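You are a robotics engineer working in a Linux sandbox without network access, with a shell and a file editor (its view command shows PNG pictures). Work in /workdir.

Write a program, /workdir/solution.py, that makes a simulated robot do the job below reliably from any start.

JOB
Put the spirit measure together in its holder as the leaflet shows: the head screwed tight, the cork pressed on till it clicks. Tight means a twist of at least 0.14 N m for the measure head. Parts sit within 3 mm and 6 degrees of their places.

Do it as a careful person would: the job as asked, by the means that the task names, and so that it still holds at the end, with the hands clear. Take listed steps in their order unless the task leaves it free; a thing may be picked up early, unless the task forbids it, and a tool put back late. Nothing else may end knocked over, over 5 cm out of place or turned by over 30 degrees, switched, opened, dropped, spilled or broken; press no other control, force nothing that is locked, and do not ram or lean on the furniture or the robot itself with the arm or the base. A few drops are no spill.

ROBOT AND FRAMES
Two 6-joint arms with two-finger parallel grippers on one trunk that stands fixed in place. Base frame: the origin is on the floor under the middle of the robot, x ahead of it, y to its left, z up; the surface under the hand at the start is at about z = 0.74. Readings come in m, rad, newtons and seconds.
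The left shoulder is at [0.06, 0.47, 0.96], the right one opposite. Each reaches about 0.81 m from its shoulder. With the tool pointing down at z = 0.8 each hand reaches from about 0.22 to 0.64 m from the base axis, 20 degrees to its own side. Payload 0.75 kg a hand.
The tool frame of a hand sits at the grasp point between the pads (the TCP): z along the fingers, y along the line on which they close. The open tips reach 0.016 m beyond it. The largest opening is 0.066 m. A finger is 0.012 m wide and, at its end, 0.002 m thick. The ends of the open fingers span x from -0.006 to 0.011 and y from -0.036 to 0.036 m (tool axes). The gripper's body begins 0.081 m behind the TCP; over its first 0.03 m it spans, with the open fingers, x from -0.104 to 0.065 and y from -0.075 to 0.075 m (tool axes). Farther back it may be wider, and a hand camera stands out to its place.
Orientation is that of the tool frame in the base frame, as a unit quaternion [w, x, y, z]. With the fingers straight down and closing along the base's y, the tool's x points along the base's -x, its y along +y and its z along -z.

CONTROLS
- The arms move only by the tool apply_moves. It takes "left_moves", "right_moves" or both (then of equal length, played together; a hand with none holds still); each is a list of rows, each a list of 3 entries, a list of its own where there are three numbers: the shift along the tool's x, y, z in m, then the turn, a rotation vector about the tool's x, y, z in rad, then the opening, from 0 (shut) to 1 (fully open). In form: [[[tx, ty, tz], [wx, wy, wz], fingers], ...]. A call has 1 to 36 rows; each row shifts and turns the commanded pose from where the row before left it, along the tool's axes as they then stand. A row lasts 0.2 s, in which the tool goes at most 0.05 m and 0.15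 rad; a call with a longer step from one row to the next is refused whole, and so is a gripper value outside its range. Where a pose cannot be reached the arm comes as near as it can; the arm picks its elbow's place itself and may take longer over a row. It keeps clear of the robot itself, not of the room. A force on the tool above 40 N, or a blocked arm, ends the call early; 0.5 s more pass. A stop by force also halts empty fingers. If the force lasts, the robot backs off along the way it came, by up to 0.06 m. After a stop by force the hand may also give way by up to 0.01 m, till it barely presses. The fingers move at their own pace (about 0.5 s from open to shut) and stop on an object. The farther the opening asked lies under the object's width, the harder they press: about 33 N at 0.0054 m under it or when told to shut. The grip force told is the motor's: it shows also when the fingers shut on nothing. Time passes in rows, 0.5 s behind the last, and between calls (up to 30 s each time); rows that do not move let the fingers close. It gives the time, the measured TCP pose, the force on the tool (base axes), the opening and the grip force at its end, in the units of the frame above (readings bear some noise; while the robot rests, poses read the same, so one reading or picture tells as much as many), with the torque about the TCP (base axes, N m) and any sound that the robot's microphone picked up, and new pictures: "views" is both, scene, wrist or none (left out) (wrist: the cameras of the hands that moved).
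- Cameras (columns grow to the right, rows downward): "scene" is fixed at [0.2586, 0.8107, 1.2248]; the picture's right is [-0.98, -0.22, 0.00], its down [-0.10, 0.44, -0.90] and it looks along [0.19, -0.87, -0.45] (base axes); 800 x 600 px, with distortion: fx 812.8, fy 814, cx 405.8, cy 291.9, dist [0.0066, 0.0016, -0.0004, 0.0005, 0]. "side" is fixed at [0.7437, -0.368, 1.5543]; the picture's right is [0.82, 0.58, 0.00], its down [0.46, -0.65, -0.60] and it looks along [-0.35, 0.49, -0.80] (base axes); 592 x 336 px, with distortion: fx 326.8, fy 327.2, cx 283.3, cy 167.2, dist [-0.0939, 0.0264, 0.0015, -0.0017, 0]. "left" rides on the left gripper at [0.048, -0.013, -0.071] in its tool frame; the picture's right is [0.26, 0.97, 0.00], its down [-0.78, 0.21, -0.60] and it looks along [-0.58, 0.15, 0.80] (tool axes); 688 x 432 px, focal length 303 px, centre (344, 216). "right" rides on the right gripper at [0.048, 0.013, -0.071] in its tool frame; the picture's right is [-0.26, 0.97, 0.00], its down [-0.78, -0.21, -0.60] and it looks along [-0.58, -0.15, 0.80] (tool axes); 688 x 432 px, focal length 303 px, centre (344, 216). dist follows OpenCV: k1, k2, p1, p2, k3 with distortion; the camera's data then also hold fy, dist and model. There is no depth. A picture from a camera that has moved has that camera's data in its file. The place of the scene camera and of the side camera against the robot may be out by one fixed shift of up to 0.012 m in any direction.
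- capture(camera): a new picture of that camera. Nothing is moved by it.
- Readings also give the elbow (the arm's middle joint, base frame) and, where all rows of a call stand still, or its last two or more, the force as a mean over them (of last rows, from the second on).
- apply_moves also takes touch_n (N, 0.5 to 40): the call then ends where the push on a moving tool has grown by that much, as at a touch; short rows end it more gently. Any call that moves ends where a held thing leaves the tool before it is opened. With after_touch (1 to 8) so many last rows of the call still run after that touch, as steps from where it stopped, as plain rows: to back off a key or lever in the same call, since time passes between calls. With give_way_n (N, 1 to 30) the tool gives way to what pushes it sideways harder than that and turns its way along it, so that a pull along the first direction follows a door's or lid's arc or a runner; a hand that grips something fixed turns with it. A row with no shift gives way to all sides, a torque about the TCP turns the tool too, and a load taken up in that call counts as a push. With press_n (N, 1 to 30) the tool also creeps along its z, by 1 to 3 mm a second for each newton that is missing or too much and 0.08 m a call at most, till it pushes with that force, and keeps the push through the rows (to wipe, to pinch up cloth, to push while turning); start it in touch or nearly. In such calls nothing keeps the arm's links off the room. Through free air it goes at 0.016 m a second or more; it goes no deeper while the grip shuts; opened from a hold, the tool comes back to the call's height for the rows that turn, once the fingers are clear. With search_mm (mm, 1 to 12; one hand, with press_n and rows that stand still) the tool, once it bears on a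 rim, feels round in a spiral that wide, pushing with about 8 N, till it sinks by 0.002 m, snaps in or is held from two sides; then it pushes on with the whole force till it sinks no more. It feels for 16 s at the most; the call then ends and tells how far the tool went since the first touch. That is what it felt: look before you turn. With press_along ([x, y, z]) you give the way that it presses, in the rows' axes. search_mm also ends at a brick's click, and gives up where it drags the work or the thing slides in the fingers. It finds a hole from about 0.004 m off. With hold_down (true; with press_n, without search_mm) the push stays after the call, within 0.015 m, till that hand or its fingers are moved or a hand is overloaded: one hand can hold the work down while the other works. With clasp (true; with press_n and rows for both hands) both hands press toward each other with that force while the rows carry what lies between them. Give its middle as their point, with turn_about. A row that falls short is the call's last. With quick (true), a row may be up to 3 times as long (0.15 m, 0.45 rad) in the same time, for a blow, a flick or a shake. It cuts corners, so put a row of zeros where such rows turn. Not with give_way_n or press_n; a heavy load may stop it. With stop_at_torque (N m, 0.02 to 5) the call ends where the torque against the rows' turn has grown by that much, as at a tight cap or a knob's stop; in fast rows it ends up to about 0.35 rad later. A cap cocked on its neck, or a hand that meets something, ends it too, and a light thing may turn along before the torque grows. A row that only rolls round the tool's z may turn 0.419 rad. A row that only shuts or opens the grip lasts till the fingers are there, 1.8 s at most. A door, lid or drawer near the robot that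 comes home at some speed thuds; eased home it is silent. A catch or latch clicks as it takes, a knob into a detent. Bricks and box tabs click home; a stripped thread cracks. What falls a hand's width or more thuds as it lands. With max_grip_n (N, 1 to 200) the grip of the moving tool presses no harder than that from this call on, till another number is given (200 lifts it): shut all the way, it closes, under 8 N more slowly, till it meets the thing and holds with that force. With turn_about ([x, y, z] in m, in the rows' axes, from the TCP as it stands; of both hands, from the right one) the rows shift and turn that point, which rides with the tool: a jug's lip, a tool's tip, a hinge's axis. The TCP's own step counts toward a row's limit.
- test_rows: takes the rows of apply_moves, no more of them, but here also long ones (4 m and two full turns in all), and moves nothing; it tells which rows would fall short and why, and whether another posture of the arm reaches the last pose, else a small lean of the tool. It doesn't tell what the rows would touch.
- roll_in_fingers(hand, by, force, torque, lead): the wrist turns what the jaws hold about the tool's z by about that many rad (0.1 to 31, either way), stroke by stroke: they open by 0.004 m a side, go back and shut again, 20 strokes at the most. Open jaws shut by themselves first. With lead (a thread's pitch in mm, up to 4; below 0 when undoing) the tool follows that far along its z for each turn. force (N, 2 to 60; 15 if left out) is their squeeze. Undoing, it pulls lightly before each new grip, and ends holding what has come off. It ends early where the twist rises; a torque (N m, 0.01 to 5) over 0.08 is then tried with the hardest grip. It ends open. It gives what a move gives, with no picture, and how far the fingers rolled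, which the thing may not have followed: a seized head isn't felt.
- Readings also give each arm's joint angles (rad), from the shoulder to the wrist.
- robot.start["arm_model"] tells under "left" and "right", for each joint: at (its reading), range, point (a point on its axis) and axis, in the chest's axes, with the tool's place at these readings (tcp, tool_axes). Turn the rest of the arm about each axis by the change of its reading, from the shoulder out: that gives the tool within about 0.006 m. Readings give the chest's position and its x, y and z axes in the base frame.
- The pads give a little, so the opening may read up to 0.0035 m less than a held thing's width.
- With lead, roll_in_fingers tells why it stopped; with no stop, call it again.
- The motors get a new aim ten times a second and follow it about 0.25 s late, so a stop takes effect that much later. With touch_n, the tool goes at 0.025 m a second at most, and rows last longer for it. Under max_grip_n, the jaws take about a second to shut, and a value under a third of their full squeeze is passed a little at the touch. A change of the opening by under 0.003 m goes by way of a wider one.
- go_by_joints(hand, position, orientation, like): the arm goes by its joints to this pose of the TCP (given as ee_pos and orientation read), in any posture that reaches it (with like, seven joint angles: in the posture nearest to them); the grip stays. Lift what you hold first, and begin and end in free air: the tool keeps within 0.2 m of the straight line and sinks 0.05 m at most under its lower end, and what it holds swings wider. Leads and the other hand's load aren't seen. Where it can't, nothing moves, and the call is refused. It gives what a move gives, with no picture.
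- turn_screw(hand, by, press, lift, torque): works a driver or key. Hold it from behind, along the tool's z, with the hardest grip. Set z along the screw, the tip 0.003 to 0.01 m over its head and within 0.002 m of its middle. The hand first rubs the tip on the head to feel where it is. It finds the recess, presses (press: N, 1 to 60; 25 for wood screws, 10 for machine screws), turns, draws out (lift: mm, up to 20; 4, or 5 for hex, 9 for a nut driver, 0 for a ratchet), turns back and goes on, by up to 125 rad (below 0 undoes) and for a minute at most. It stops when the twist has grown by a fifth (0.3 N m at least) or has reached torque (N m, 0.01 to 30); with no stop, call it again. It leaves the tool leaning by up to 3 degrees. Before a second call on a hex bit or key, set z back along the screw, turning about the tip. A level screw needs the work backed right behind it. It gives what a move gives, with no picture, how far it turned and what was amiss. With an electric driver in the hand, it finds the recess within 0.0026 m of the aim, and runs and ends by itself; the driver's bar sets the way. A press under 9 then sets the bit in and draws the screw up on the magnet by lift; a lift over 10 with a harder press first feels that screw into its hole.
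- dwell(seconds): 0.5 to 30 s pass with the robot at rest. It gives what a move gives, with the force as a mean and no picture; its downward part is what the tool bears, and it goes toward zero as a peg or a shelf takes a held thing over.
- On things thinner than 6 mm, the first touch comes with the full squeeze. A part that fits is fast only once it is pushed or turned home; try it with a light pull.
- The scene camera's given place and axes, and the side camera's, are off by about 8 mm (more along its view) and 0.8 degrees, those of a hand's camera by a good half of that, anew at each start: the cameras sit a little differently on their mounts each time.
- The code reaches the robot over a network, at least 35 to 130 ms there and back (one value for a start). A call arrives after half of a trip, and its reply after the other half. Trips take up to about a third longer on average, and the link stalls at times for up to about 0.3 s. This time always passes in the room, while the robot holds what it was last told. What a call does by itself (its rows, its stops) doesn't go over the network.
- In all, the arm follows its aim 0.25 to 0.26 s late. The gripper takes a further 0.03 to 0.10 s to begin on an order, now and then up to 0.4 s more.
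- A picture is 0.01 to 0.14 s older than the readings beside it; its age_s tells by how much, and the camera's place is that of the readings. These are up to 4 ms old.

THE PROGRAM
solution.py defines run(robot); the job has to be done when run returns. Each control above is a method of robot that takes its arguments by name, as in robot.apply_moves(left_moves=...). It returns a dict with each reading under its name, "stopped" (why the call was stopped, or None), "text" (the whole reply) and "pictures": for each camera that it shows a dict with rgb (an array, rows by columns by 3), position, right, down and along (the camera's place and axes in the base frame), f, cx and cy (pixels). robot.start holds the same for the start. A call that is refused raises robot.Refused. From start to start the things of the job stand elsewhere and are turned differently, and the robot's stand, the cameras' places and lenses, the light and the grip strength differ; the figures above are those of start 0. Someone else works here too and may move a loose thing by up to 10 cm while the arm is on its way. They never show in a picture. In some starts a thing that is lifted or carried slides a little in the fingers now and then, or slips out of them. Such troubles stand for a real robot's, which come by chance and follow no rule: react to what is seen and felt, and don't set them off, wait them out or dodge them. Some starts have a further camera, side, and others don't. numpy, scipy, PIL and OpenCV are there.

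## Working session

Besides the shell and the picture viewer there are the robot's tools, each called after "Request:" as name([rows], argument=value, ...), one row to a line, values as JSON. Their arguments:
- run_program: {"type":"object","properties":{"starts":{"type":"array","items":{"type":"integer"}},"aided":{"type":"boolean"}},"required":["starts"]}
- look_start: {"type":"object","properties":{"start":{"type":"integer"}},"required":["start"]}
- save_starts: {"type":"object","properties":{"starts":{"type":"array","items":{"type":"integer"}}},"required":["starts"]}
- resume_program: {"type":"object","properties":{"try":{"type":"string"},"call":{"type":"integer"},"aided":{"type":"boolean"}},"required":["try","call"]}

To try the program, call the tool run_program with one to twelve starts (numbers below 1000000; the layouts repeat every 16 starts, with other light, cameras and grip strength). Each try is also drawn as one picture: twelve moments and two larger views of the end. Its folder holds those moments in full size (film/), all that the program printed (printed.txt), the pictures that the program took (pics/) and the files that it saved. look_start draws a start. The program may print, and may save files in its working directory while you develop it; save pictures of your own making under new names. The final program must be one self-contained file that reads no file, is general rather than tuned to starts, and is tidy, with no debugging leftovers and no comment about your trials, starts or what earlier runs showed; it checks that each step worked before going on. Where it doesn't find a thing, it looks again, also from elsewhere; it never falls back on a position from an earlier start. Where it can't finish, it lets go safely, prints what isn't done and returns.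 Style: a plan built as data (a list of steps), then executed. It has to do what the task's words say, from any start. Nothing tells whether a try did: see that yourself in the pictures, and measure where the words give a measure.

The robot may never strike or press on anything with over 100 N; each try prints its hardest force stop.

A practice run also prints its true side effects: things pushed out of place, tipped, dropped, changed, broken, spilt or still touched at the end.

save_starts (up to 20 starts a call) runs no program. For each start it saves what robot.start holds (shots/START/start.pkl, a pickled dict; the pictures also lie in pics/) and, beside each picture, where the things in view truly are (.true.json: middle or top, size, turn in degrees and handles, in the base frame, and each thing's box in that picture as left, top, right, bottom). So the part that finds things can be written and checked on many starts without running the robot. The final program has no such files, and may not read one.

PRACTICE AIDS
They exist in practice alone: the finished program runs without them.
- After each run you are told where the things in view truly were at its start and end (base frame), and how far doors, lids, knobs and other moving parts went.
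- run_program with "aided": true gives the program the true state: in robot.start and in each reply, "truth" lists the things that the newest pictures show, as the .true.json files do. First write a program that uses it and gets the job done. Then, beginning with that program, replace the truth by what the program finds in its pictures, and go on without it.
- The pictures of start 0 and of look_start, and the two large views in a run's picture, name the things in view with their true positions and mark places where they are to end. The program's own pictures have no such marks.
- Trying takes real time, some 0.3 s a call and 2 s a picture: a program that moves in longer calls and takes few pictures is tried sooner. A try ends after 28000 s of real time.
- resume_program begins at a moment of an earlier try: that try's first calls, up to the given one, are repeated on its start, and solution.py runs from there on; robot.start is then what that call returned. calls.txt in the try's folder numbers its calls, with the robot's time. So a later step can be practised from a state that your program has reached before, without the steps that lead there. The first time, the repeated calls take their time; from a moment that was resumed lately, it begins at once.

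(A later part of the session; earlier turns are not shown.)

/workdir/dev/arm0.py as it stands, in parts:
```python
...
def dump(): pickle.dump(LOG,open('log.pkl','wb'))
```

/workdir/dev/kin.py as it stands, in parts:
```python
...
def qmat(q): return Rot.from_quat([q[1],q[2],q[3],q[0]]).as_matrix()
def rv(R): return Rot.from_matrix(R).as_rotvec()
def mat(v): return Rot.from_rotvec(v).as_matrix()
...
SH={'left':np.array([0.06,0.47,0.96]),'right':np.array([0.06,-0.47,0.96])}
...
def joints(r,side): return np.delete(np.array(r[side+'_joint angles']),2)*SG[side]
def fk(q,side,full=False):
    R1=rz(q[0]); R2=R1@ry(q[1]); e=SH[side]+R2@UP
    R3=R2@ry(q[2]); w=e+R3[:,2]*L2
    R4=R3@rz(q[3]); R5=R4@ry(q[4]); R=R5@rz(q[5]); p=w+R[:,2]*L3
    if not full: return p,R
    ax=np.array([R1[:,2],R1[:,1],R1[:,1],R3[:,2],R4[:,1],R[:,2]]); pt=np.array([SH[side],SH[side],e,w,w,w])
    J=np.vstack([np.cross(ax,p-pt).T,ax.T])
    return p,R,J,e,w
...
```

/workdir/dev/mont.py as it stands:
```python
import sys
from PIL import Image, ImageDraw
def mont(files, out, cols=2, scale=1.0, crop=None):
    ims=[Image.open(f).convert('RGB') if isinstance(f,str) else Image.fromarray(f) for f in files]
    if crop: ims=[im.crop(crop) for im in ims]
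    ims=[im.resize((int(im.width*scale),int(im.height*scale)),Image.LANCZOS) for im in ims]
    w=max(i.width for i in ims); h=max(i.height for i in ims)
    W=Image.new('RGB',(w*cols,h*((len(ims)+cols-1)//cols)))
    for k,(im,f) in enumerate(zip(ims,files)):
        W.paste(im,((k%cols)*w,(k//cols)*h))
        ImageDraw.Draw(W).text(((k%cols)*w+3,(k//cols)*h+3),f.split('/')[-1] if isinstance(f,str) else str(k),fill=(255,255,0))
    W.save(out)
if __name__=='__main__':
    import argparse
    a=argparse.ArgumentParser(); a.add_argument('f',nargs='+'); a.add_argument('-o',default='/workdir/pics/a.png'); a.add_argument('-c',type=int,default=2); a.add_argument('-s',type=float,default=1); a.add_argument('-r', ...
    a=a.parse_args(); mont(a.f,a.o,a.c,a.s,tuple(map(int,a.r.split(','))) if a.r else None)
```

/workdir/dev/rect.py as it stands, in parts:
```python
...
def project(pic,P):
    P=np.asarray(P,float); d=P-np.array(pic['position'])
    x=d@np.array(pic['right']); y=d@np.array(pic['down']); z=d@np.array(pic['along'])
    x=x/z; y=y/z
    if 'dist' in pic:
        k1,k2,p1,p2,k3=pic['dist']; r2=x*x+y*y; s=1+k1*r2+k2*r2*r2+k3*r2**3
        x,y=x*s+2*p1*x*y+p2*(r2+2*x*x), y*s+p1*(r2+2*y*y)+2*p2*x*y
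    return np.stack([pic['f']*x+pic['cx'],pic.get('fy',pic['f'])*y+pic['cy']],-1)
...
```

View /workdir/pics/a.png

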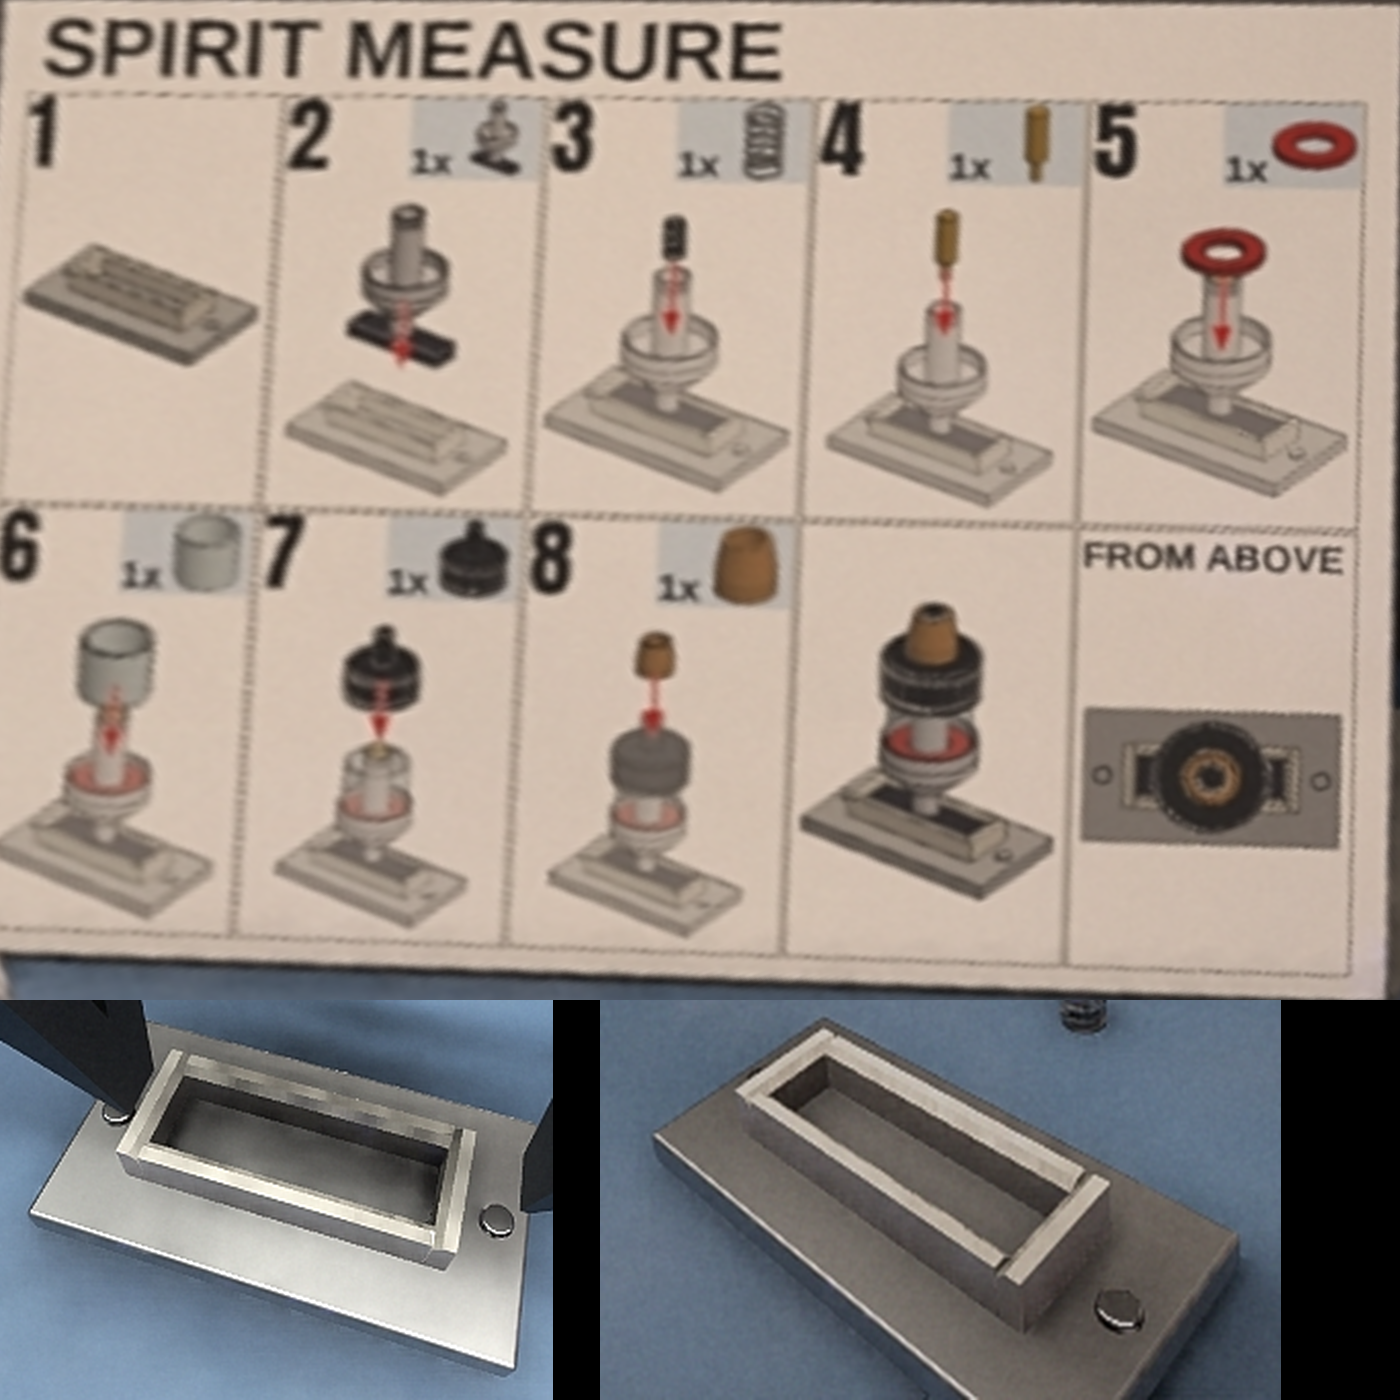

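```bash
cd /workdir/dev; cat > vis0.py <<'EOF'
import cv2
from kin import *
def T(R=None,p=(0,0,0)):
    M=np.eye(4); M[:3,3]=p
    if R is not None: M[:3,:3]=R
    return M
def inv(M): return T(M[:3,:3].T,-M[:3,:3].T@M[:3,3])
def tw(x): return T(cv2.Rodrigues(np.array(x[3:6],float))[0],x[:3])
def untw(M): return np.r_[M[:3,3],rv(M[:3,:3])]
def ap(M,P): return P@M[:3,:3].T+M[:3,3]
def cam_pose(pic):
    U,_,V=np.linalg.svd(np.array([pic['right'],pic['down'],pic['along']]).T); return T(U@V,pic['position'])
def sample(img,uv):
    sh=uv.shape[:-1]; n=int(np.prod(sh)); w=1024; m=np.zeros((max(1,-(-n//w))*w,2),np.float32); m[:n]=uv.reshape(-1,2)
    return cv2.remap(img,m.reshape(-1,w,2),None,cv2.INTER_LINEAR).reshape((-1,)+img.shape[2:])[:n].reshape(sh+img.shape[2:])
class Pic:
    def __init__(s,pic):
        s.rgb=np.ascontiguousarray(pic['rgb']); s.K=np.array([[pic['f'],0,pic['cx']-0.5],[0,pic.get('fy',pic['f']),pic['cy']-0.5],[0,0,1]]); s.f=pic['f']
        if 'dist' in pic: s.rgb=cv2.undistort(s.rgb,s.K,np.array(pic['dist'],float))
        s.pose=cam_pose(pic); s.h,s.w=s.rgb.shape[:2]
        g=cv2.GaussianBlur(s.rgb.astype(np.float32),(0,0),0.7)
        s.gx=cv2.Sobel(g,-1,1,0,scale=1/8); s.gy=cv2.Sobel(g,-1,0,1,scale=1/8)
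        s.free=np.ones((s.h,s.w),np.float32); s._o={}
    def px(s,P): return P[...,:2]/np.maximum(P[...,2:],1e-3)*s.K[[0,1],[0,1]]+s.K[:2,2]
    def orient(s,blur):
        if blur not in s._o:
            a=(s.gx**2-s.gy**2).sum(2); b=2*(s.gx*s.gy).sum(2); m=np.hypot(a,b)
            s._o[blur]=cv2.GaussianBlur(np.dstack([a,b])*(s.free/(m+60))[...,None],(0,0),blur)
        return s._o[blur]
class Shape:
    def __init__(s,profile=(),rings=(),sides=(),lines=(),faces=()):
        pr=np.array(profile,float).reshape(-1,2)*1e-3; s.cones=np.c_[pr[:-1],pr[1:]]
        s.rings=np.array(rings,float).reshape(-1,2)*1e-3; s.sides=np.array(sides,float).reshape(-1,4)*1e-3
        s.lines=np.array(lines,float).reshape(-1,2,3)*1e-3; s.faces=np.array(faces,float).reshape(-1,3,3)*1e-3
    def outline(s,eye,step):
        segs=list(s.lines); d=np.hypot(eye[0],eye[1]); a=np.arctan2(eye[1],eye[0]); P=[];D=[];I=[]
        for r0,z0,r1,z1 in s.sides:
            c=(r0+(r1-r0)*(eye[2]-z0)/(z1-z0))/max(d,1e-9)
            for b in (-1,1):
                u=a+b*np.arccos(np.clip(c,-1,1)); segs.append(np.array([[r0*np.cos(u),r0*np.sin(u),z0],[r1*np.cos(u),r1*np.sin(u),z1]]) if abs(c)<1 else None)
        for i,sg in enumerate(segs):
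            if sg is None: continue
            v=sg[1]-sg[0]; l=np.linalg.norm(v); n=max(1,int(round(l/step)))
            P.append(sg[0]+np.outer((np.arange(n)+.5)/n,v)); D.append(np.tile(v/l,(n,1))); I.append(np.full(n,i))
        for i,(r,z) in enumerate(s.rings):
            n=max(8,int(2*np.pi*r/step)); u=a+np.arange(n)*2*np.pi/n
            P.append(np.c_[r*np.cos(u),r*np.sin(u),np.full(n,z)]); D.append(np.c_[-np.sin(u),np.cos(u),0*u]); I.append(np.full(n,len(segs)+i))
        return np.vstack(P),np.vstack(D),np.concatenate(I)
    def hides(s,P,eye,gap=6e-4):
        V=eye-P; V=V/np.linalg.norm(V,axis=1,keepdims=True); far=np.linalg.norm(eye-P,axis=1); out=np.zeros(len(P),bool)
        with np.errstate(all='ignore'):
            for r0,z0,r1,z1 in s.cones:
                if abs(z1-z0)<1e-6:
                    t=(z0-P[:,2])/V[:,2]; r=np.hypot(*(P[:,:2]+t[:,None]*V[:,:2]).T)
                    out|=(t>gap)&(t<far)&(r>min(r0,r1))&(r<max(r0,r1)); continue
                k=(r1-r0)/(z1-z0); r=r0+k*(P[:,2]-z0)
                a=V[:,0]**2+V[:,1]**2-(k*V[:,2])**2; b=(P[:,:2]*V[:,:2]).sum(1)-r*k*V[:,2]; c=(P[:,:2]**2).sum(1)-r*r
                for sg in (-1,1):
                    t=(-b+sg*np.sqrt(b*b-a*c))/a; z=P[:,2]+t*V[:,2]; out|=(t>gap)&(t<far)&(z>min(z0,z1))&(z<max(z0,z1))
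            for o,a,b in s.faces:
                M=np.linalg.inv(np.array([a-o,b-o,np.cross(a-o,b-o)])); p=(P-o)@M; v=V@M; t=-p[:,2]/v[:,2]; h=p[:,:2]+t[:,None]*v[:,:2]
                out|=(t>gap)&(t<far)&(h>0).all(1)&(h<1).all(1)
        return out
def rect(a,b,z): c=[(-a,-b,z),(a,-b,z),(a,b,z),(-a,b,z)]; return [(c[i],c[(i+1)%4]) for i in range(4)]
def posts(a,b,z0,z1): return [(p[:2]+(z0,),p[:2]+(z1,)) for p,_ in rect(a,b,0)]
def walls(a,b,z0,z1): return [(p,q,p[:2]+(z1,)) for p,q in rect(a,b,z0)]
def lid(a,b,z): return [((-a,-b,z),(a,-b,z),(-a,b,z))]
def circle(x,y,z,r,n=10): c=[(x+r*np.cos(u),y+r*np.sin(u),z) for u in np.arange(n+1)*2*np.pi/n]; return list(zip(c,c[1:]))
def visible(pic,shape,M,others=(),spacing=4):
    eye=inv(M)[:3,3]; P,D,I=shape.outline(eye,spacing*np.linalg.norm(eye)/pic.f)
    C=ap(M,P); uv=pic.px(C); ok=(C[:,2]>0.02)&~shape.hides(P,eye)&(uv>3).all(1)&(uv[:,0]<pic.w-4)&(uv[:,1]<pic.h-4)
    ok&=sample(pic.free,uv)>0.9
    for o,Mo in others: ok&=~o.hides(ap(inv(Mo),C),inv(Mo)[:3,3])
    t=pic.px(ap(M,P+D*1e-4))-uv; n=np.c_[-t[:,1],t[:,0]]/(np.linalg.norm(t,axis=1,keepdims=True)+1e-12)
    return P[ok],uv[ok],n[ok],I[ok]
def edges(pic,uv,n,reach):
    d=np.arange(-reach-1,reach+1.01,0.5); t=np.c_[n[:,1],-n[:,0]]
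    q=uv[:,None,None]+d[None,:,None,None]*n[:,None,None]+np.array([-1.2,0,1.2])[None,None,:,None]*t[:,None,None]
    gx,gy=sample(pic.gx,q).mean(2),sample(pic.gy,q).mean(2)
    a=np.linalg.norm(gx*n[:,None,:1]+gy*n[:,None,1:],axis=2); b=np.linalg.norm(gx*t[:,None,:1]+gy*t[:,None,1:],axis=2)
    m=a[:,1:-1]; peak=(m>=a[:,:-2])&(m>a[:,2:])&(m>2*b[:,1:-1])
    sc=peak*m*m/(m*m+16)*np.exp(-0.5*(d[1:-1]/(0.6*reach))**2); k=sc.argmax(1); i=np.arange(len(k))
    l,c,r=a[i,k],a[i,k+1],a[i,k+2]
    return d[k+1]+0.25*(l-r)/np.minimum(l-2*c+r,-1e-6)*(sc[i,k]>0), (sc[i,k]>0)*c*c/(c*c+16)
def slide(pic,uv,n,reach,blur=1.5,step=2):
    g=np.arange(-reach,reach+.1,step); S=np.stack(np.meshgrid(g,g),-1).reshape(-1,2)
    o=np.c_[n[:,0]**2-n[:,1]**2,2*n[:,0]*n[:,1]]
    sc=(sample(pic.orient(blur),uv[None]+S[:,None])*o).sum(2).mean(1); k=sc.argmax(); return S[k],sc[k]
def fit(x,sigma,sights,reaches,x0=None):
    """sights(x) -> list of (pic, shape, object-to-camera, others)"""
    x=np.array(x,float); x0=x.copy() if x0 is None else x0; Wp=np.diag(1/np.asarray(sigma)**2)
    for reach in reaches:
        S=sights(x); dS=[sights(x+np.eye(len(x))[k]*1e-5) for k in range(len(x))]; Js=[];ds=[];ws=[]
        for i,(pic,shape,M,others) in enumerate(S):
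            P,uv,n,_=visible(pic,shape,M,others)
            if not len(P): Js.append(np.zeros((0,len(x)))); ds.append(np.zeros(0)); ws.append(np.zeros(0)); continue
            d,w=edges(pic,uv,n,reach)
            Js.append(np.stack([((pic.px(ap(s[i][2],P))-uv)*n).sum(1)/1e-5 for s in dS],1)); ds.append(d); ws.append(w)
        J,d,w=np.vstack(Js),np.concatenate(ds),np.concatenate(ws); dx=np.zeros(len(x)); c=max(0.5,reach/4)
        for _ in range(4):
            u=w/(1+((d-J@dx)/c)**2)/c**2*0.25; H=J.T@(J*u[:,None])+Wp; dx=np.linalg.solve(H,J.T@(u*d)-Wp@(x-x0))
        x+=dx
    return x,np.linalg.inv(H),[float((w*(abs(d-J@dx)<0.8)).mean()) if len(d) else 0 for J,d,w in zip(Js,ds,ws)]
def draw(pic,items,zoom=3,pad=15,size=None):
    U=[visible(pic,sh,M,o,spacing=2.5)[1] for sh,M,o in items]; A=np.vstack(U)
    if not len(A): A=np.array([[0,0],[pic.w,pic.h]])
    lo=np.maximum(A.min(0)-pad,0).astype(int); hi=np.minimum(A.max(0)+pad,[pic.w,pic.h]).astype(int)
    if size: zoom=size/max(hi-lo)
    im=cv2.resize(pic.rgb[lo[1]:hi[1],lo[0]:hi[0]],None,fx=zoom,fy=zoom,interpolation=cv2.INTER_CUBIC)
    for k,u in enumerate(U):
        for p in (u-lo+.5)*zoom-.5: cv2.circle(im,(int(p[0]*16),int(p[1]*16)),14,[(0,255,0),(255,0,255),(255,255,0),(0,255,255)][k%4],-1,cv2.LINE_AA,4)
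    return im
EOF
cat > hold1.py <<'EOF'
from vis0 import *
import pickle
from mont import mont
def holder(a=30,b=55,h=8,oa=14,ob=37,H=20,ia=9.5,ib=32.5,Hi=17,sy=47,sr=3.5,sz=9.5):
    return Shape(lines=rect(a,b,h)+rect(a,b,0)+rect(oa,ob,H)+posts(oa,ob,h,H)+rect(ia,ib,Hi)+rect(oa,ob,h)+circle(0,sy,sz,sr)+circle(0,-sy,sz,sr),
      faces=lid(a,b,h)+walls(a,b,0,h)+walls(oa,ob,h,H))
if __name__=='__main__':
  L=pickle.load(open('../runs/004_start0/log.pkl','rb')); L=[r for r in L if r['pictures']][:60]
  sh=holder(); H=T(None,[0.487,0.085,0.74]); out=[]; res=[]
  for side in ('left','right'):
    rs=[r for r in L if r['cmd'][0]==side]; st=np.stack([r['pictures'][side]['rgb'].max(2) for r in rs]); m=np.percentile(st,90,axis=0)<62
    m=cv2.dilate(m.astype(np.uint8),np.ones((7,7)))
    for r in rs:
        pic=Pic(r['pictures'][side]); pic.free=1-m.astype(np.float32); M0=inv(pic.pose)@H; best=(-1,)
        for roll in (-.06,-.03,0,.03,.06):
          for sc in (-.1,-.05,0,.05,.1):
            M=tw([*(M0[:3,3]*sc),0,0,0])@M0; M=T(mat(M[:3,3]/np.linalg.norm(M[:3,3])*roll))@M
            P,uv,n,_=visible(pic,sh,M,spacing=6)
            if len(P)<20: continue
            s,v=slide(pic,uv,n,45,2.0,3)
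            if v>best[0]: best=(v,M,s)
        v,M,s=best; c=M[:3,3]/M[2,3]; c2=c+np.r_[s/pic.f,0]; M=T(mat(np.cross(c,c2)/np.linalg.norm(c)/np.linalg.norm(c2)))@M
        x,C,q=fit(np.zeros(6),[.02]*3+[.1]*3,lambda x:[(pic,sh,M@tw(x),())],[8,8,6,6,4,4,3,3,2,2])
        M=M@tw(x); E=H@inv(M); print(side,round(v,2),s,np.round(q,2),np.round((E[:3,3]-pic.pose[:3,3])*1e3,1),np.round(np.degrees(rv(E[:3,:3]@pic.pose[:3,:3].T)),1))
        out.append(draw(pic,[(sh,M,())],size=400)); res.append((side,r,m,M,q[0]))
  pickle.dump(res,open('hold1.pkl','wb')); mont(out[::5],'../pics/a.png',4)
EOF
time python3 hold1.py
```

```text
left 0.45 [ 0. 15.] [0.57] [-2.8 -0.1 12.5] [-2.2  3.7  1.3]
left 0.52 [-6. -9.] [0.68] [ 3.  -8.  13.2] [ 0.8 -0.   1.2]
left 0.56 [ 6. -6.] [0.71] [  2.5 -16.1  12.5] [1.2 0.6 2. ]
left 0.48 [ 3. -3.] [0.53] [-4.9  4.9 -0.1] [-3.2 -1.   1. ]
left 0.51 [ 3. -6.] [0.64] [  2.  -11.6  14.7] [1.  0.9 2.5]
left 0.48 [-24.  -6.] [0.73] [ 0.9 11.6  4.6] [-0.3 -1.7  3.4]
left 0.45 [-24.  -6.] [0.62] [  2.8  20.1 -14.9] [-2. -3.  1.]
left 0.46 [6. 0.] [0.57] [  2.2 -15.4   9. ] [1.3 1.1 2.8]
left 0.45 [ -6. -12.] [0.63] [-1.8  8.8  2.3] [-2.8 -1.2  1.9]
left 0.51 [-18.  -9.] [0.63] [ 2.6  4.5 14.4] [ 0.4 -0.8  2.8]
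left 0.51 [-24.  -6.] [0.52] [ 7.  15.5 15.6] [-0.3 -0.3  2.6]
left 0.47 [-27.  -3.] [0.67] [ 0.4 11.9  2.1] [-0.2 -1.5  3.4]
left 0.48 [-9. -9.] [0.62] [-17.   3.   0.] [-1.1 -5.7  2.8]
left 0.55 [ -3. -12.] [0.63] [ 0.3 -8.1 15.4] [ 0.6 -0.1  2.6]
left 0.56 [ -3. -12.] [0.64] [-0.3 -2.  13.9] [-0.5 -0.5  2.1]
left 0.53 [-9. -9.] [0.69] [22.3 -1.6 25.8] [0.2 4.6 1.9]
left 0.47 [6. 3.] [0.64] [-2.2  1.9  8.9] [-2.9  1.2  1. ]
left 0.46 [ 0. -9.] [0.67] [ 0.1  2.3 11.2] [-2.1  1.   2.1]
left 0.47 [-3. -9.] [0.56] [ 2.7 20.   8.6] [-5.1  0.3  0.4]
left 0.44 [9. 3.] [0.55] [  0.4 -13.1   6.4] [0.9 0.4 2.5]
left 0.42 [0. 9.] [0.67] [-2.4  4.5 13.5] [-2.4  4.   0.9]
left 0.5 [-21.  -6.] [0.66] [ 9.3 14.1  6.5] [-1.5  0.4  2.6]
left 0.54 [-3. -9.] [0.63] [-7.9  4.   8.3] [-1.9 -2.3  1.6]
left 0.46 [ 0. -6.] [0.57] [-5.5  0.3  6.8] [-2.  -0.4  2.3]
left 0.52 [9. 3.] [0.71] [ 1.8 -2.7  8. ] [-1.6  0.9  1.3]
left 0.51 [ 6. -3.] [0.59] [-25.1  -8.1  -2.1] [-0.5 -5.7  2.4]
left 0.44 [-24.  -9.] [0.61] [ 2.  12.6  2.1] [-1.8 -1.3  2.7]
left 0.46 [-27.  -3.] [0.7] [ 0.2 12.1  1.2] [ 0.1 -1.4  3.5]
left 0.45 [6. 3.] [0.5] [-2.3 18.7  9.9] [-6.   0.8 -0.4]
left 0.5 [6. 0.] [0.54] [-9.  16.8 13. ] [-5.1 -0.7  0.1]
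right 0.46 [-12. -18.] [0.65] [6.5 4.7 5. ] [ 0.9 -0.7  2.5]
right 0.42 [ -3. -27.] [0.54] [ 12.8 -31.6 -17.1] [12.5  0.5  4.5]
right 0.43 [-15. -12.] [0.55] [13.   3.5 21.5] [-0.5  4.4  2.4]
right 0.41 [-12. -27.] [0.6] [5.8 3.9 3.5] [ 1.3 -1.8  2.6]
right 0.46 [-12. -21.] [0.58] [-11.4   8.1   2.8] [ 0.7 -4.1  2.8]
right 0.46 [-18. -18.] [0.6] [8.2 4.8 6.8] [1.6 0.9 3.1]
right 0.44 [ -9. -15.] [0.6] [ 9.8  8.  16.1] [-0.8  1.3  1. ]
right 0.35 [-12. -30.] [0.5] [2.8 6.7 2.9] [ 0.9 -2.6  2.8]
right 0.38 [ -6. -30.] [0.6] [5.2 8.5 5.6] [ 0.7 -2.6  1.8]
right 0.44 [ -9. -30.] [0.66] [17.4  0.4 17.1] [2.1 3.5 3.3]
right 0.43 [-18. -15.] [0.52] [ 9.9 -0.2  6.6] [1.1 0.9 3.4]
right 0.41 [ -6. -33.] [0.56] [ 7.   4.3 11.4] [ 1.3 -0.6  2.4]
right 0.46 [ -6. -24.] [0.55] [ 5.5  4.7 12.7] [ 1.4 -0.3  2.4]
right 0.43 [ -6. -24.] [0.61] [8.  8.2 6.4] [ 0.8 -1.7  1.8]
right 0.28 [-12. -24.] [0.51] [0.6 6.5 1.1] [-0.9 -3.2  1.2]
right 0.42 [ -6. -27.] [0.59] [5.  6.7 8.3] [ 0.8 -2.1  1.9]
right 0.42 [-12. -18.] [0.64] [ 15.  -14.8   2.8] [5.3 1.5 5.1]
right 0.44 [-15. -24.] [0.56] [9.9 1.6 6.7] [2.5 1.  3.2]
right 0.42 [-12. -24.] [0.51] [ 7.3  3.2 -6. ] [ 2.1 -3.8  3.4]
right 0.4 [ -6. -24.] [0.53] [-6.5  1.   0.9] [ 2.7 -5.6  3.3]
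right 0.36 [-12. -27.] [0.48] [10.7  2.8 -5.7] [ 2.2 -4.2  4.5]
right 0.42 [-18. -18.] [0.62] [5.1 3.8 3.8] [ 1.1 -0.5  3.1]
right 0.44 [-12. -24.] [0.61] [5.4 5.2 5.6] [ 1.4 -0.9  2.6]
right 0.39 [-15. -27.] [0.54] [16.9  2.4  6. ] [2.8 2.9 3.8]
right 0.42 [-15. -21.] [0.6] [5.1 4.8 5. ] [ 1.4 -0.5  2.9]
right 0.4 [-15.  -6.] [0.66] [13.9  8.4 24.2] [-1.   4.5  1.7]
right 0.44 [  0. -30.] [0.65] [5.  7.6 5.7] [ 1.8 -3.1  1.9]
right 0.4 [-15. -21.] [0.57] [10.5  3.7  9.4] [1.  1.  2.7]
right 0.42 [-15. -18.] [0.56] [  3.5   1.5 -10. ] [ 1.9 -4.4  3.6]
right 0.38 [ -9. -27.] [0.5] [8.  6.7 0.7] [ 0.9 -2.7  2.5]
real	0m16.785s
user	0m17.255s
sys	0m0.667s
```

View /workdir/pics/a.png

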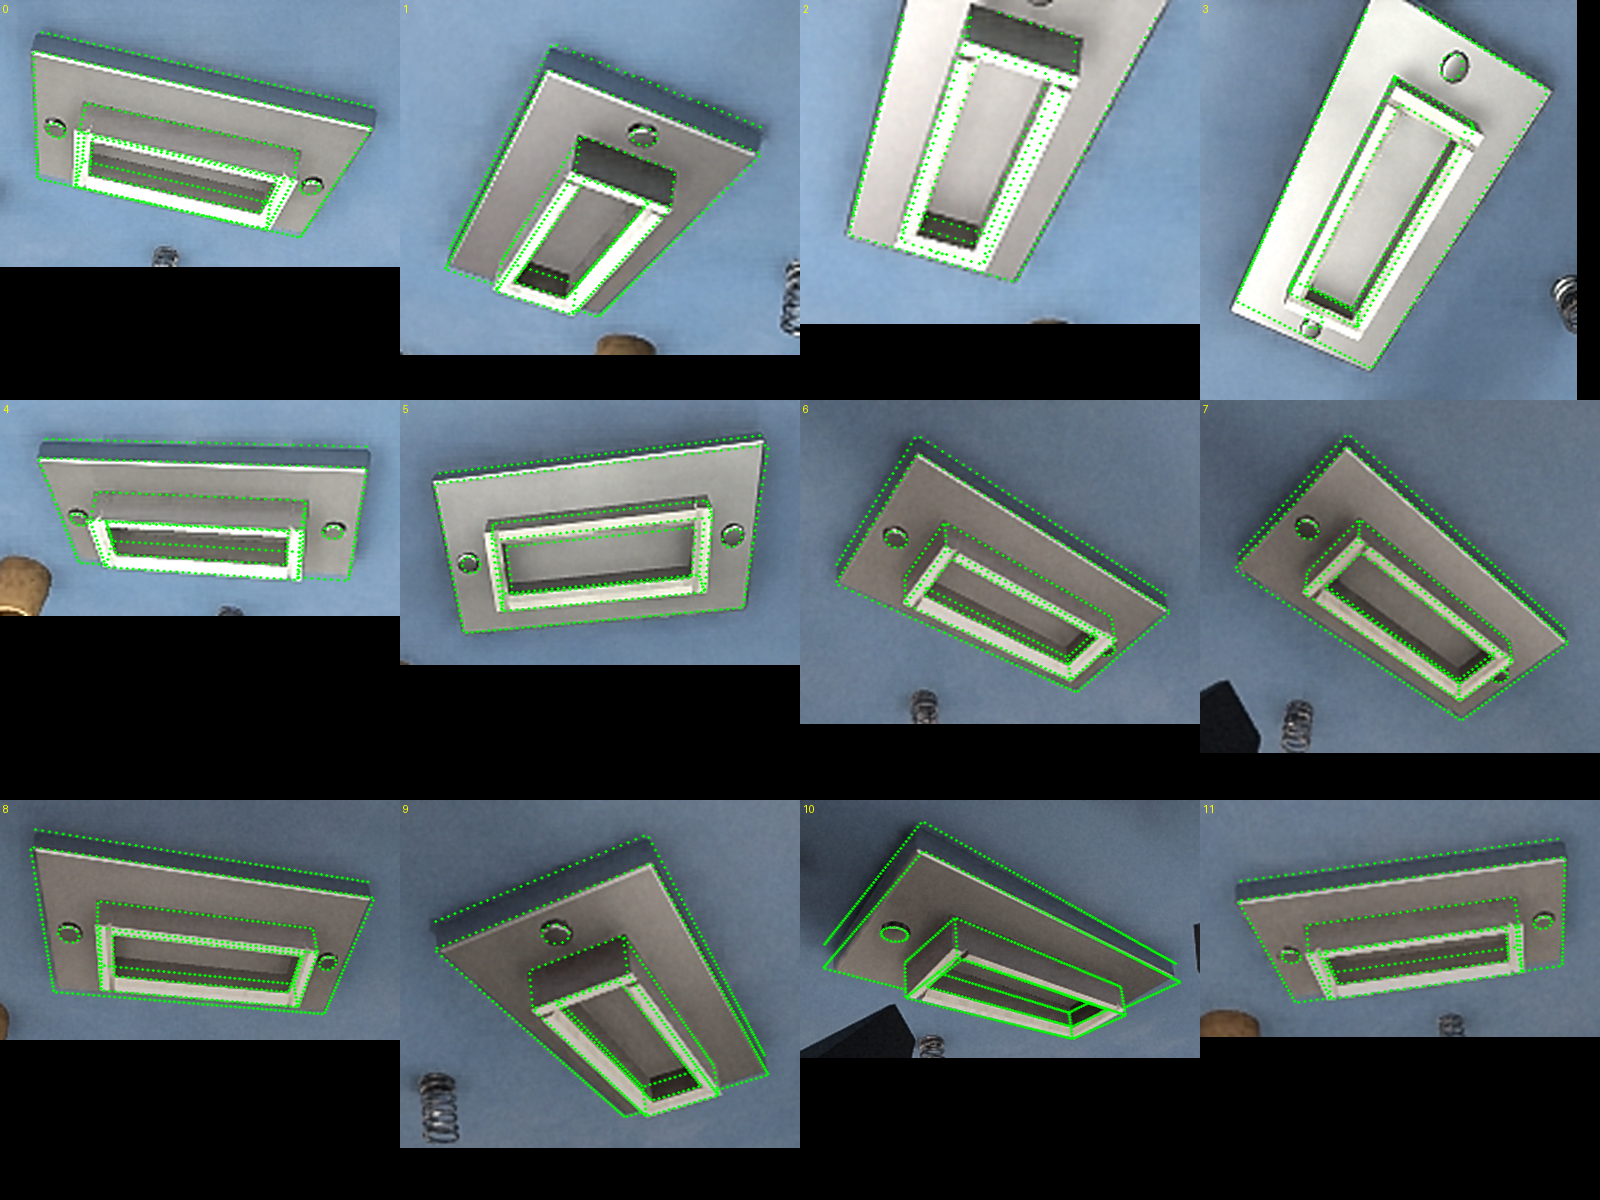

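```bash
cd /workdir/dev; cat > ba.py <<'EOF'
from vis0 import *
import pickle, scipy.sparse as sp, scipy.sparse.linalg as spl
def feats(pic):
    g=cv2.resize(cv2.cvtColor(pic.rgb,cv2.COLOR_RGB2GRAY),None,fx=2,fy=2,interpolation=cv2.INTER_CUBIC)
    m=cv2.resize(cv2.erode((pic.free>0.9).astype(np.uint8),np.ones((9,9))),None,fx=2,fy=2)
    k,d=cv2.SIFT_create(1500,contrastThreshold=0.03,enable_precise_upscale=True).detectAndCompute(g,m)
    if d is None: return np.zeros((0,2)),np.zeros((0,128),np.float32)
    d=np.sqrt(d/d.sum(1,keepdims=True)); return ((np.array([p.pt for p in k])+.5)/2-.5-pic.K[:2,2])/pic.f,d
def skew(v): return np.array([[0,-v[2],v[1]],[v[2],0,-v[0]],[-v[1],v[0],0]])
def tracks(F,poses,tol,ransac):
    par={}
    def find(a):
        while par.setdefault(a,a)!=a: par[a]=par[par[a]]; a=par[a]
        return a
    mem={}; E_=[]
    for i in range(len(F)):
        for j in range(i):
            if len(F[i][0])<8 or len(F[j][0])<8: continue
            S=F[i][1]@F[j][1].T; M=inv(poses[i])@poses[j]; E=skew(M[:3,3])@M[:3,:3]
            a=np.c_[F[i][0],np.ones(len(F[i][0]))]; b=np.c_[F[j][0],np.ones(len(F[j][0]))]; l=b@E.T; l/=np.linalg.norm(l[:,:2],axis=1,keepdims=True)
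            k=S.argmax(1); s2=np.partition(S,-2,axis=1)[:,-2]; s1=S.max(1)
            ok=(np.sqrt((1-s1).clip(0)/(1-s2))<0.72)&(S.argmax(0)[k]==np.arange(len(k)))&(abs((a*l[k]).sum(1))<tol/303)
            idx=np.where(ok)[0]
            if ransac:
                if len(idx)<20: continue
                _,m=cv2.findEssentialMat(F[i][0][idx],F[j][0][k[idx]],np.eye(3),cv2.RANSAC,0.99,0.8/303)
                if m is None: continue
                idx=idx[m.ravel()>0]
                if len(idx)<15: continue
            E_+=[(-s1[u],(i,u),(j,k[u])) for u in idx]
    for _,a,b in sorted(E_):
        a,b=find(a),find(b)
        if a==b: continue
        A,B=mem.setdefault(a,{a[0]:a[1]}),mem.setdefault(b,{b[0]:b[1]})
        if set(A)&set(B): continue
        par[b]=a; A.update(B); del mem[b]
    return [m for m in mem.values() if len(m)>=3]
def bundle(F,poses,prior,tr,cs,sp_=0.01,sr=0.05):
    X=[];O=[]
    for m in tr:
        A=np.zeros((3,3)); b=np.zeros(3); ds=[]
        for i,u in m.items():
            d=poses[i][:3,:3]@np.r_[F[i][0][u],1]; d/=np.linalg.norm(d); Q=np.eye(3)-np.outer(d,d); A+=Q; b+=Q@poses[i][:3,3]; ds.append(d)
        if np.linalg.eigvalsh(A)[0]<0.01: continue
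        x=np.linalg.solve(A,b)
        if min(ap(inv(poses[i]),x)[2] for i in m)<0.05: continue
        O+=[(i,len(X),*F[i][0][u]) for i,u in m.items()]; X.append(x)
    X=np.array(X); O=np.array(O); ci=O[:,0].astype(int); pi=O[:,1].astype(int); n=len(poses); poses=np.array(poses)
    for c in cs:
        R=poses[ci,:3,:3]; D=X[pi]-poses[ci,:3,3]; C=np.einsum('nji,nj->ni',R,D); z=C[:,2:].clip(0.02); r=(O[:,2:]-C[:,:2]/z)*303
        Jp=np.zeros((len(O),2,3)); Jp[:,0,0]=Jp[:,1,1]=1/z[:,0]; Jp[:,:,2]=-C[:,:2]/z**2; Jx=303*Jp@R.transpose(0,2,1)
        Jc=np.concatenate([-Jx,np.cross(Jx,D[:,None,:])],2); e=np.linalg.norm(r,axis=1); w=np.sqrt(1/(1+(e/c)**2))/c
        rows=np.arange(2*len(O)).reshape(-1,2,1); V=np.concatenate([Jc,Jx],2)*w[:,None,None]
        cols=np.concatenate([ci[:,None]*6+np.arange(6),6*n+pi[:,None]*3+np.arange(3)],1)[:,None,:]
        J=sp.csr_matrix((V.ravel(),(np.broadcast_to(rows,V.shape).ravel(),np.broadcast_to(cols,V.shape).ravel())),shape=(2*len(O),6*n+X.size))
        W=np.r_[np.tile([1/sp_**2]*3+[1/sr**2]*3,n),np.full(X.size,100.)]
        e0=np.r_[np.concatenate([np.r_[q[:3,3]-p[:3,3],rv(q[:3,:3]@p[:3,:3].T)] for p,q in zip(poses,prior)]),np.zeros(X.size)]
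        H=(J.T@J+sp.diags(W)).tocsr(); g=J.T@(r*w[:,None]).ravel()+W*e0
        Hpp=H[6*n:,6*n:].tobsr((3,3)); Hi=sp.bsr_matrix((np.linalg.inv(Hpp.data),Hpp.indices,Hpp.indptr)).tocsr(); B=H[:6*n,6*n:]
        dc=np.linalg.solve((H[:6*n,:6*n]-B@Hi@B.T).toarray(),g[:6*n]-B@(Hi@g[6*n:])); X+=(Hi@(g[6*n:]-B.T@dc)).reshape(-1,3)
        for i in range(n): poses[i,:3,3]+=dc[6*i:6*i+3]; poses[i,:3,:3]=mat(dc[6*i+3:6*i+6])@poses[i,:3,:3]
    cnt=np.bincount(ci[e<1],minlength=n); print(len(X),len(O),'median',np.median(e),'inl',(e<1).mean(),cnt)
    return list(poses),X,cnt
if __name__=='__main__':
    res=pickle.load(open('hold1.pkl','rb')); pics=[]
    for side,r,m,M,q in res:
        pic=Pic(r['pictures'][side]); pic.free=1-m.astype(np.float32); pics.append(pic); pic.gx=pic.gy=None
    F=[feats(p) for p in pics]; prior=[p.pose for p in pics]
    poses,X,cnt=bundle(F,prior,prior,tracks(F,prior,40,True),[20,10,10,5,5,3,3,2,2,1,1,1,1])
    poses,X,cnt=bundle(F,poses,prior,tracks(F,poses,2,False),[3,2,2,1,1,.7,.5,.5,.5,.5])
    pickle.dump((poses,X,cnt),open('ba1.pkl','wb'))
EOF
time python3 ba.py; cat > kinfit.py <<'EOF'
from vis0 import *
import pickle
from scipy.optimize import least_squares
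res=pickle.load(open('hold1.pkl','rb')); poses,X,cnt=pickle.load(open('ba1.pkl','rb'))
D=[]
for (side,r,m,M,q),P,c in zip(res,poses,cnt):
    if c<30: continue
    Tt=T(qmat(r[side+'_orientation']),r[side+'_ee_pos']); C=cam_pose(r['pictures'][side]); qq=joints(r,side); p,R,J,e,w=fk(qq,side,True)
    qc=ik(r['cmd'][1],r['cmd'][2],side)
    g=np.array([0,J[2,1],J[2,2],0,0,0]); 
    D.append((side,qq,C,P,inv(Tt)@C,qc-ik(Tt[:3,3],Tt[:3,:3],side),J,e,w,p,R))
def feat(d):
    side,q,C,P,Mt,ec,J,e,w,p,R=d
    ax=J[3:].T; pt=np.array([SH[side],SH[side],e,w,w,w]); pc=w+R[:,2]*0.09
    lever=lambda x:np.cross(ax,x-pt)[:,2]
    tau=-(1.0*lever(pc)+np.array([0,1,1,0,0,0])*0.7*lever((e+w)/2)+np.array([0,1,0,0,0,0])*0.8*lever((e+SH[side])/2))*9.81
    return tau
def resid(x,use):
    G=tw(x[:6]); s=1+x[6]; out=[]
    for d in D:
        side,q,C,P,Mt,ec=d[:6]; y=x[7:31] if side=='left' else x[31:55]
        dq=y[:6]+use[0]*y[12:18]*feat(d)+use[1]*y[18:24]*np.tanh(ec/0.004)
        p0,R0=fk(q,side); p1,R1=fk(q+dq,side); A=T(R1,p1)@inv(T(R0,p0))@C@tw(y[6:12])
        P=P.copy(); P[:3,3]=(P[:3,3]-[0.48,0.08,0.75])*s; P=G@P; P[:3,3]+=[0.48,0.08,0.75]
        out.append(np.r_[(P[:3,3]-A[:3,3])*1e3,np.degrees(rv(P[:3,:3]@A[:3,:3].T))*5])
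    pr=np.r_[[.05]*6,[.006]*3,[.01]*3,[.02]*6,[.02]*6]
    return np.r_[np.ravel(out),x[7:]/np.r_[pr,pr]*0.5]
for use in ((0,0),(1,0),(1,1)):
    f=least_squares(resid,np.zeros(55),args=(use,),loss='soft_l1'); r=f.fun[:6*len(D)].reshape(-1,6)/[1,1,1,5,5,5]; x=f.x
    print(use,len(D),'rms',np.sqrt((r**2).mean(0)),'G',x[:7])
    for y in (x[7:31],x[31:55]): print('  off deg',np.round(np.degrees(y[:6]),2),'mount',np.round(y[6:9]*1e3,1),np.round(np.degrees(y[9:12]),2),'sag deg/Nm',np.round(np.degrees(y[12:18]),2),'lash',np.round(np.degrees(y[18:]),2))
pickle.dump(x,open('kinfit.pkl','wb')); print(np.round(r,2)[::3])
EOF
time python3 kinfit.py
```

```text
2290 15286 median 0.22233984162793766 inl 0.8810676435954468 [413  74 242 367 233  87 334 359 197 140 152  89 116 133 125  60 428 269 182 249 365 162 149 307 387 288  73  82 413 339 308  86 449 256  99 181 316 178 103 128 439 102 157 174 367 152 202 140 291
 101 230 263 198 171 197 413  87 283 336 247]
2407 16500 median 0.2128500812769778 inl 0.8896969696969697 [429 108 268 392 247 103 356 387 205 151 169 102 135 148 156  84 452 282 196 286 381 175 176 326 390 326  88 100 443 374 319 116 484 273 113 202 343 186 112 133 475 110 186 193 395 157 224 146 315
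 106 260 285 208 187 217 430 120 317 365 268]
(0, 0) 60 rms [0.2978 0.1921 0.3873 0.0334 0.0648 0.0248] G [ 0.0079  0.001   0.0063 -0.0145 -0.0145  0.031   0.0175]
  off deg [ 0.4  -0.39 -0.28 -1.39 -1.78 -0.61] mount [ 1.2 -1.7 -6.2] [-0.43  0.1  -0.  ] sag deg/Nm [-0.  0. -0. -0. -0. -0.] lash [ 0.  0. -0.  0.  0. -0.]
  off deg [-0.9  -0.39 -0.54  1.39  0.15 -3.81] mount [2.5 4.  0.5] [0.   0.67 0.24] sag deg/Nm [0. 0. 0. 0. 0. 0.] lash [0. 0. 0. 0. 0. 0.]
(1, 0) 60 rms [0.2938 0.1813 0.3435 0.0301 0.0669 0.0238] G [ 0.0078  0.0005  0.0074 -0.0155 -0.0148  0.0307  0.0184]
  off deg [ 0.37 -0.49 -0.14 -1.4  -1.74 -0.62] mount [ 1.1 -1.4 -6.6] [-0.39  0.1   0.01] sag deg/Nm [-0.    0.01 -0.05 -0.15 -0.07 -0.  ] lash [ 0. -0. -0.  0.  0. -0.]
  off deg [-0.9  -0.89 -0.43  1.37  0.19 -3.83] mount [ 2.5  4.  -0.1] [0.12 0.6  0.23] sag deg/Nm [ 0.    0.04 -0.01 -0.26 -0.12  0.  ] lash [0. 0. 0. 0. 0. 0.]
(1, 1) 60 rms [0.2933 0.1811 0.336  0.0302 0.0671 0.0233] G [ 0.0078  0.0005  0.0074 -0.0155 -0.0147  0.0307  0.0185]
  off deg [ 0.37 -0.46 -0.14 -1.41 -1.74 -0.62] mount [ 1.1 -1.4 -6.6] [-0.39  0.1   0.01] sag deg/Nm [ 0.    0.   -0.05 -0.14 -0.06  0.  ] lash [ 0.    0.01  0.    0.   -0.   -0.01]
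  off deg [-0.9  -0.93 -0.43  1.37  0.19 -3.83] mount [ 2.6  4.1 -0.1] [0.12 0.6  0.23] sag deg/Nm [ 0.    0.04 -0.01 -0.27 -0.12  0.  ] lash [-0.01 -0.    0.   -0.    0.01 -0.01]
[[-0.01  0.32 -0.79 -0.06 -0.03  0.01]
 [ 0.05 -0.03 -0.6  -0.   -0.04  0.  ]
 [-0.06 -0.21 -0.27 -0.04 -0.1   0.03]
 [ 0.05  0.03  0.31  0.05  0.   -0.  ]
 [ 0.25  0.16  0.39  0.01  0.02 -0.02]
 [-0.37 -0.07 -0.79 -0.01 -0.21  0.02]
 [-0.17 -0.01  0.17  0.01  0.   -0.02]
 [-0.5  -0.14  0.38  0.04  0.    0.05]
 [-0.   -0.16  0.04 -0.02  0.05  0.  ]
 [ 0.02 -0.01  0.48 -0.03  0.13 -0.01]
 [ 0.69  0.04  0.25 -0.07  0.1   0.08]
 [ 0.2   0.18  0.24  0.    0.04  0.  ]
 [-0.08 -0.4   1.02 -0.02  0.16  0.04]
 [-0.27  0.01 -0.04  0.04 -0.02 -0.01]
 [ 0.35 -0.26  0.15  0.01  0.02  0.  ]
 [ 0.29 -0.05 -0.38 -0.01  0.02  0.01]
 [ 0.12  0.09  0.11 -0.    0.03  0.  ]
 [-0.1   0.07 -0.17 -0.03 -0.09  0.01]
 [-0.34  0.16 -0.25 -0.02 -0.09  0.02]
 [ 0.2  -0.08  0.21 -0.03 -0.   -0.  ]]
real	0m33.306s
user	0m50.037s
sys	0m4.390s

real	0m24.861s
user	0m28.449s
sys	0m0.079s
```

```bash
cd /workdir/dev; cat > vote.py <<'EOF'
from vis0 import *
import pickle
from PIL import Image, ImageDraw
X0=pickle.load(open('/workdir/dev/kinfit.pkl','rb'))
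def true_cam(r,side):
    y=X0[7:31] if side=='left' else X0[31:55]; q=joints(r,side)
    import kf
    d=(side,q,0,0,0,0)+(lambda p,R,J,e,w:(J,e,w,p,R))(*fk(q,side,True))
    dq=y[:6]+y[12:18]*kf.feat(d); p0,R0=fk(q,side); p1,R1=fk(q+dq,side)
    return T(R1,p1)@inv(T(R0,p0))@cam_pose(r['pictures'][side])@tw(y[6:12])
def strength(pic,M,P,D):
    uv=pic.px(ap(M,P)); t=pic.px(ap(M,P+D*1e-4))-uv; t/=np.linalg.norm(t,axis=-1,keepdims=True)+1e-12
    gx,gy=sample(pic.gx,uv),sample(pic.gy,uv); a=np.linalg.norm(-gx*t[...,1:]+gy*t[...,:1],axis=-1); b=np.linalg.norm(gx*t[...,:1]+gy*t[...,1:],axis=-1)
    return np.sqrt((a-b).clip(0))*sample(pic.free,uv)
def show(V,us,zs,px=22):
    V=(V-V.min())/(V.max()-V.min()); k=px*(us[1]-us[0])
    im=cv2.applyColorMap(cv2.resize((V[::-1]**1.5*255).astype(np.uint8),None,fx=k,fy=k,interpolation=cv2.INTER_CUBIC),cv2.COLORMAP_INFERNO)[...,::-1]
    im=Image.fromarray(im.copy()); d=ImageDraw.Draw(im); f=lambda u,z:((u-us[0])*px+k/2,(zs[-1]-z)*px+k/2)
    from scipy.ndimage import maximum_filter
    for i,j in zip(*np.where((V==maximum_filter(V,7))&(V>0.45))):
        d.text(f(us[j]+.3,zs[i]),'%.1f,%.1f'%(us[j],zs[i]),fill=(0,255,0))
    for z in range(int(zs[0]),int(zs[-1])+1):
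        if z%5==0: d.text((0,f(0,z)[1]-5),'-%d'%z,fill=(255,255,255))
    for u in range(int(us[0]),int(us[-1])+1):
        if u%5==0: d.text((f(u,0)[0]-1,im.height-12),'|%d'%u,fill=(255,255,255))
    return np.array(im)
EOF
cat > kf.py <<'EOF'
from kin import *
def feat(d):
    side,q,C,P,Mt,ec,J,e,w,p,R=d
    ax=J[3:].T; pt=np.array([SH[side],SH[side],e,w,w,w]); pc=w+R[:,2]*0.09
    lever=lambda x:np.cross(ax,x-pt)[:,2]
    return -(1.0*lever(pc)+np.array([0,1,1,0,0,0])*0.7*lever((e+w)/2)+np.array([0,1,0,0,0,0])*0.8*lever((e+SH[side])/2))*9.81
EOF
cat > hold2.py <<'EOF'
from vote import *
from hold1 import holder
from mont import mont
res=pickle.load(open('hold1.pkl','rb')); poses,X,cnt=pickle.load(open('ba1.pkl','rb')); pics=[]
for (side,r,m,M,q),P in zip(res,poses):
    P=P.copy(); P[:3,3]=(P[:3,3]-[0.48,0.08,0.75])*(1+X0[6]); P=tw(X0[:6])@P; P[:3,3]+=[0.48,0.08,0.75]
    pic=Pic(r['pictures'][side]); pic.free=1-m.astype(np.float32); pic.pose=P; pics.append(pic)
sh=holder(); H=T(None,[0.487,0.085,0.74])
x,C,q=fit(np.zeros(6),[.02]*3+[.1]*3,lambda x:[(p,sh,inv(p.pose)@H@tw(x),()) for p in pics[::2]],[20,20,12,12,8,8,6,4,4,3,2,2]); H=H@tw(x); print(x,np.mean(q))
zs=np.arange(-4,25,0.2); out=[]
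for us,L,ax in ((np.arange(-34,34,0.2),25,0),(np.r_[np.arange(26,60,0.2)],7,1),(np.r_[np.arange(-60,-26,0.2)],7,1)):
    U,Z,S=np.meshgrid(us,zs,np.linspace(-L,L,7)); P=np.stack([U,S,Z] if ax==0 else [S,U,Z],-1)*1e-3; D=np.eye(3)[1-ax]
    out.append(show(sum(strength(p,inv(p.pose)@H,P,D).mean(2) for p in pics),us,zs))
mont([out[0],np.hstack([out[2],out[1]])],'../pics/a.png',1)
pickle.dump(([p.pose for p in pics],H),open('hold2.pkl','wb'))
EOF
time python3 hold2.py
```

```text
[ 0.0022 -0.0074  0.005  -0.     -0.0168  0.0015] 0.5032104659066248
real	0m10.041s
user	0m9.166s
sys	0m1.184s
```

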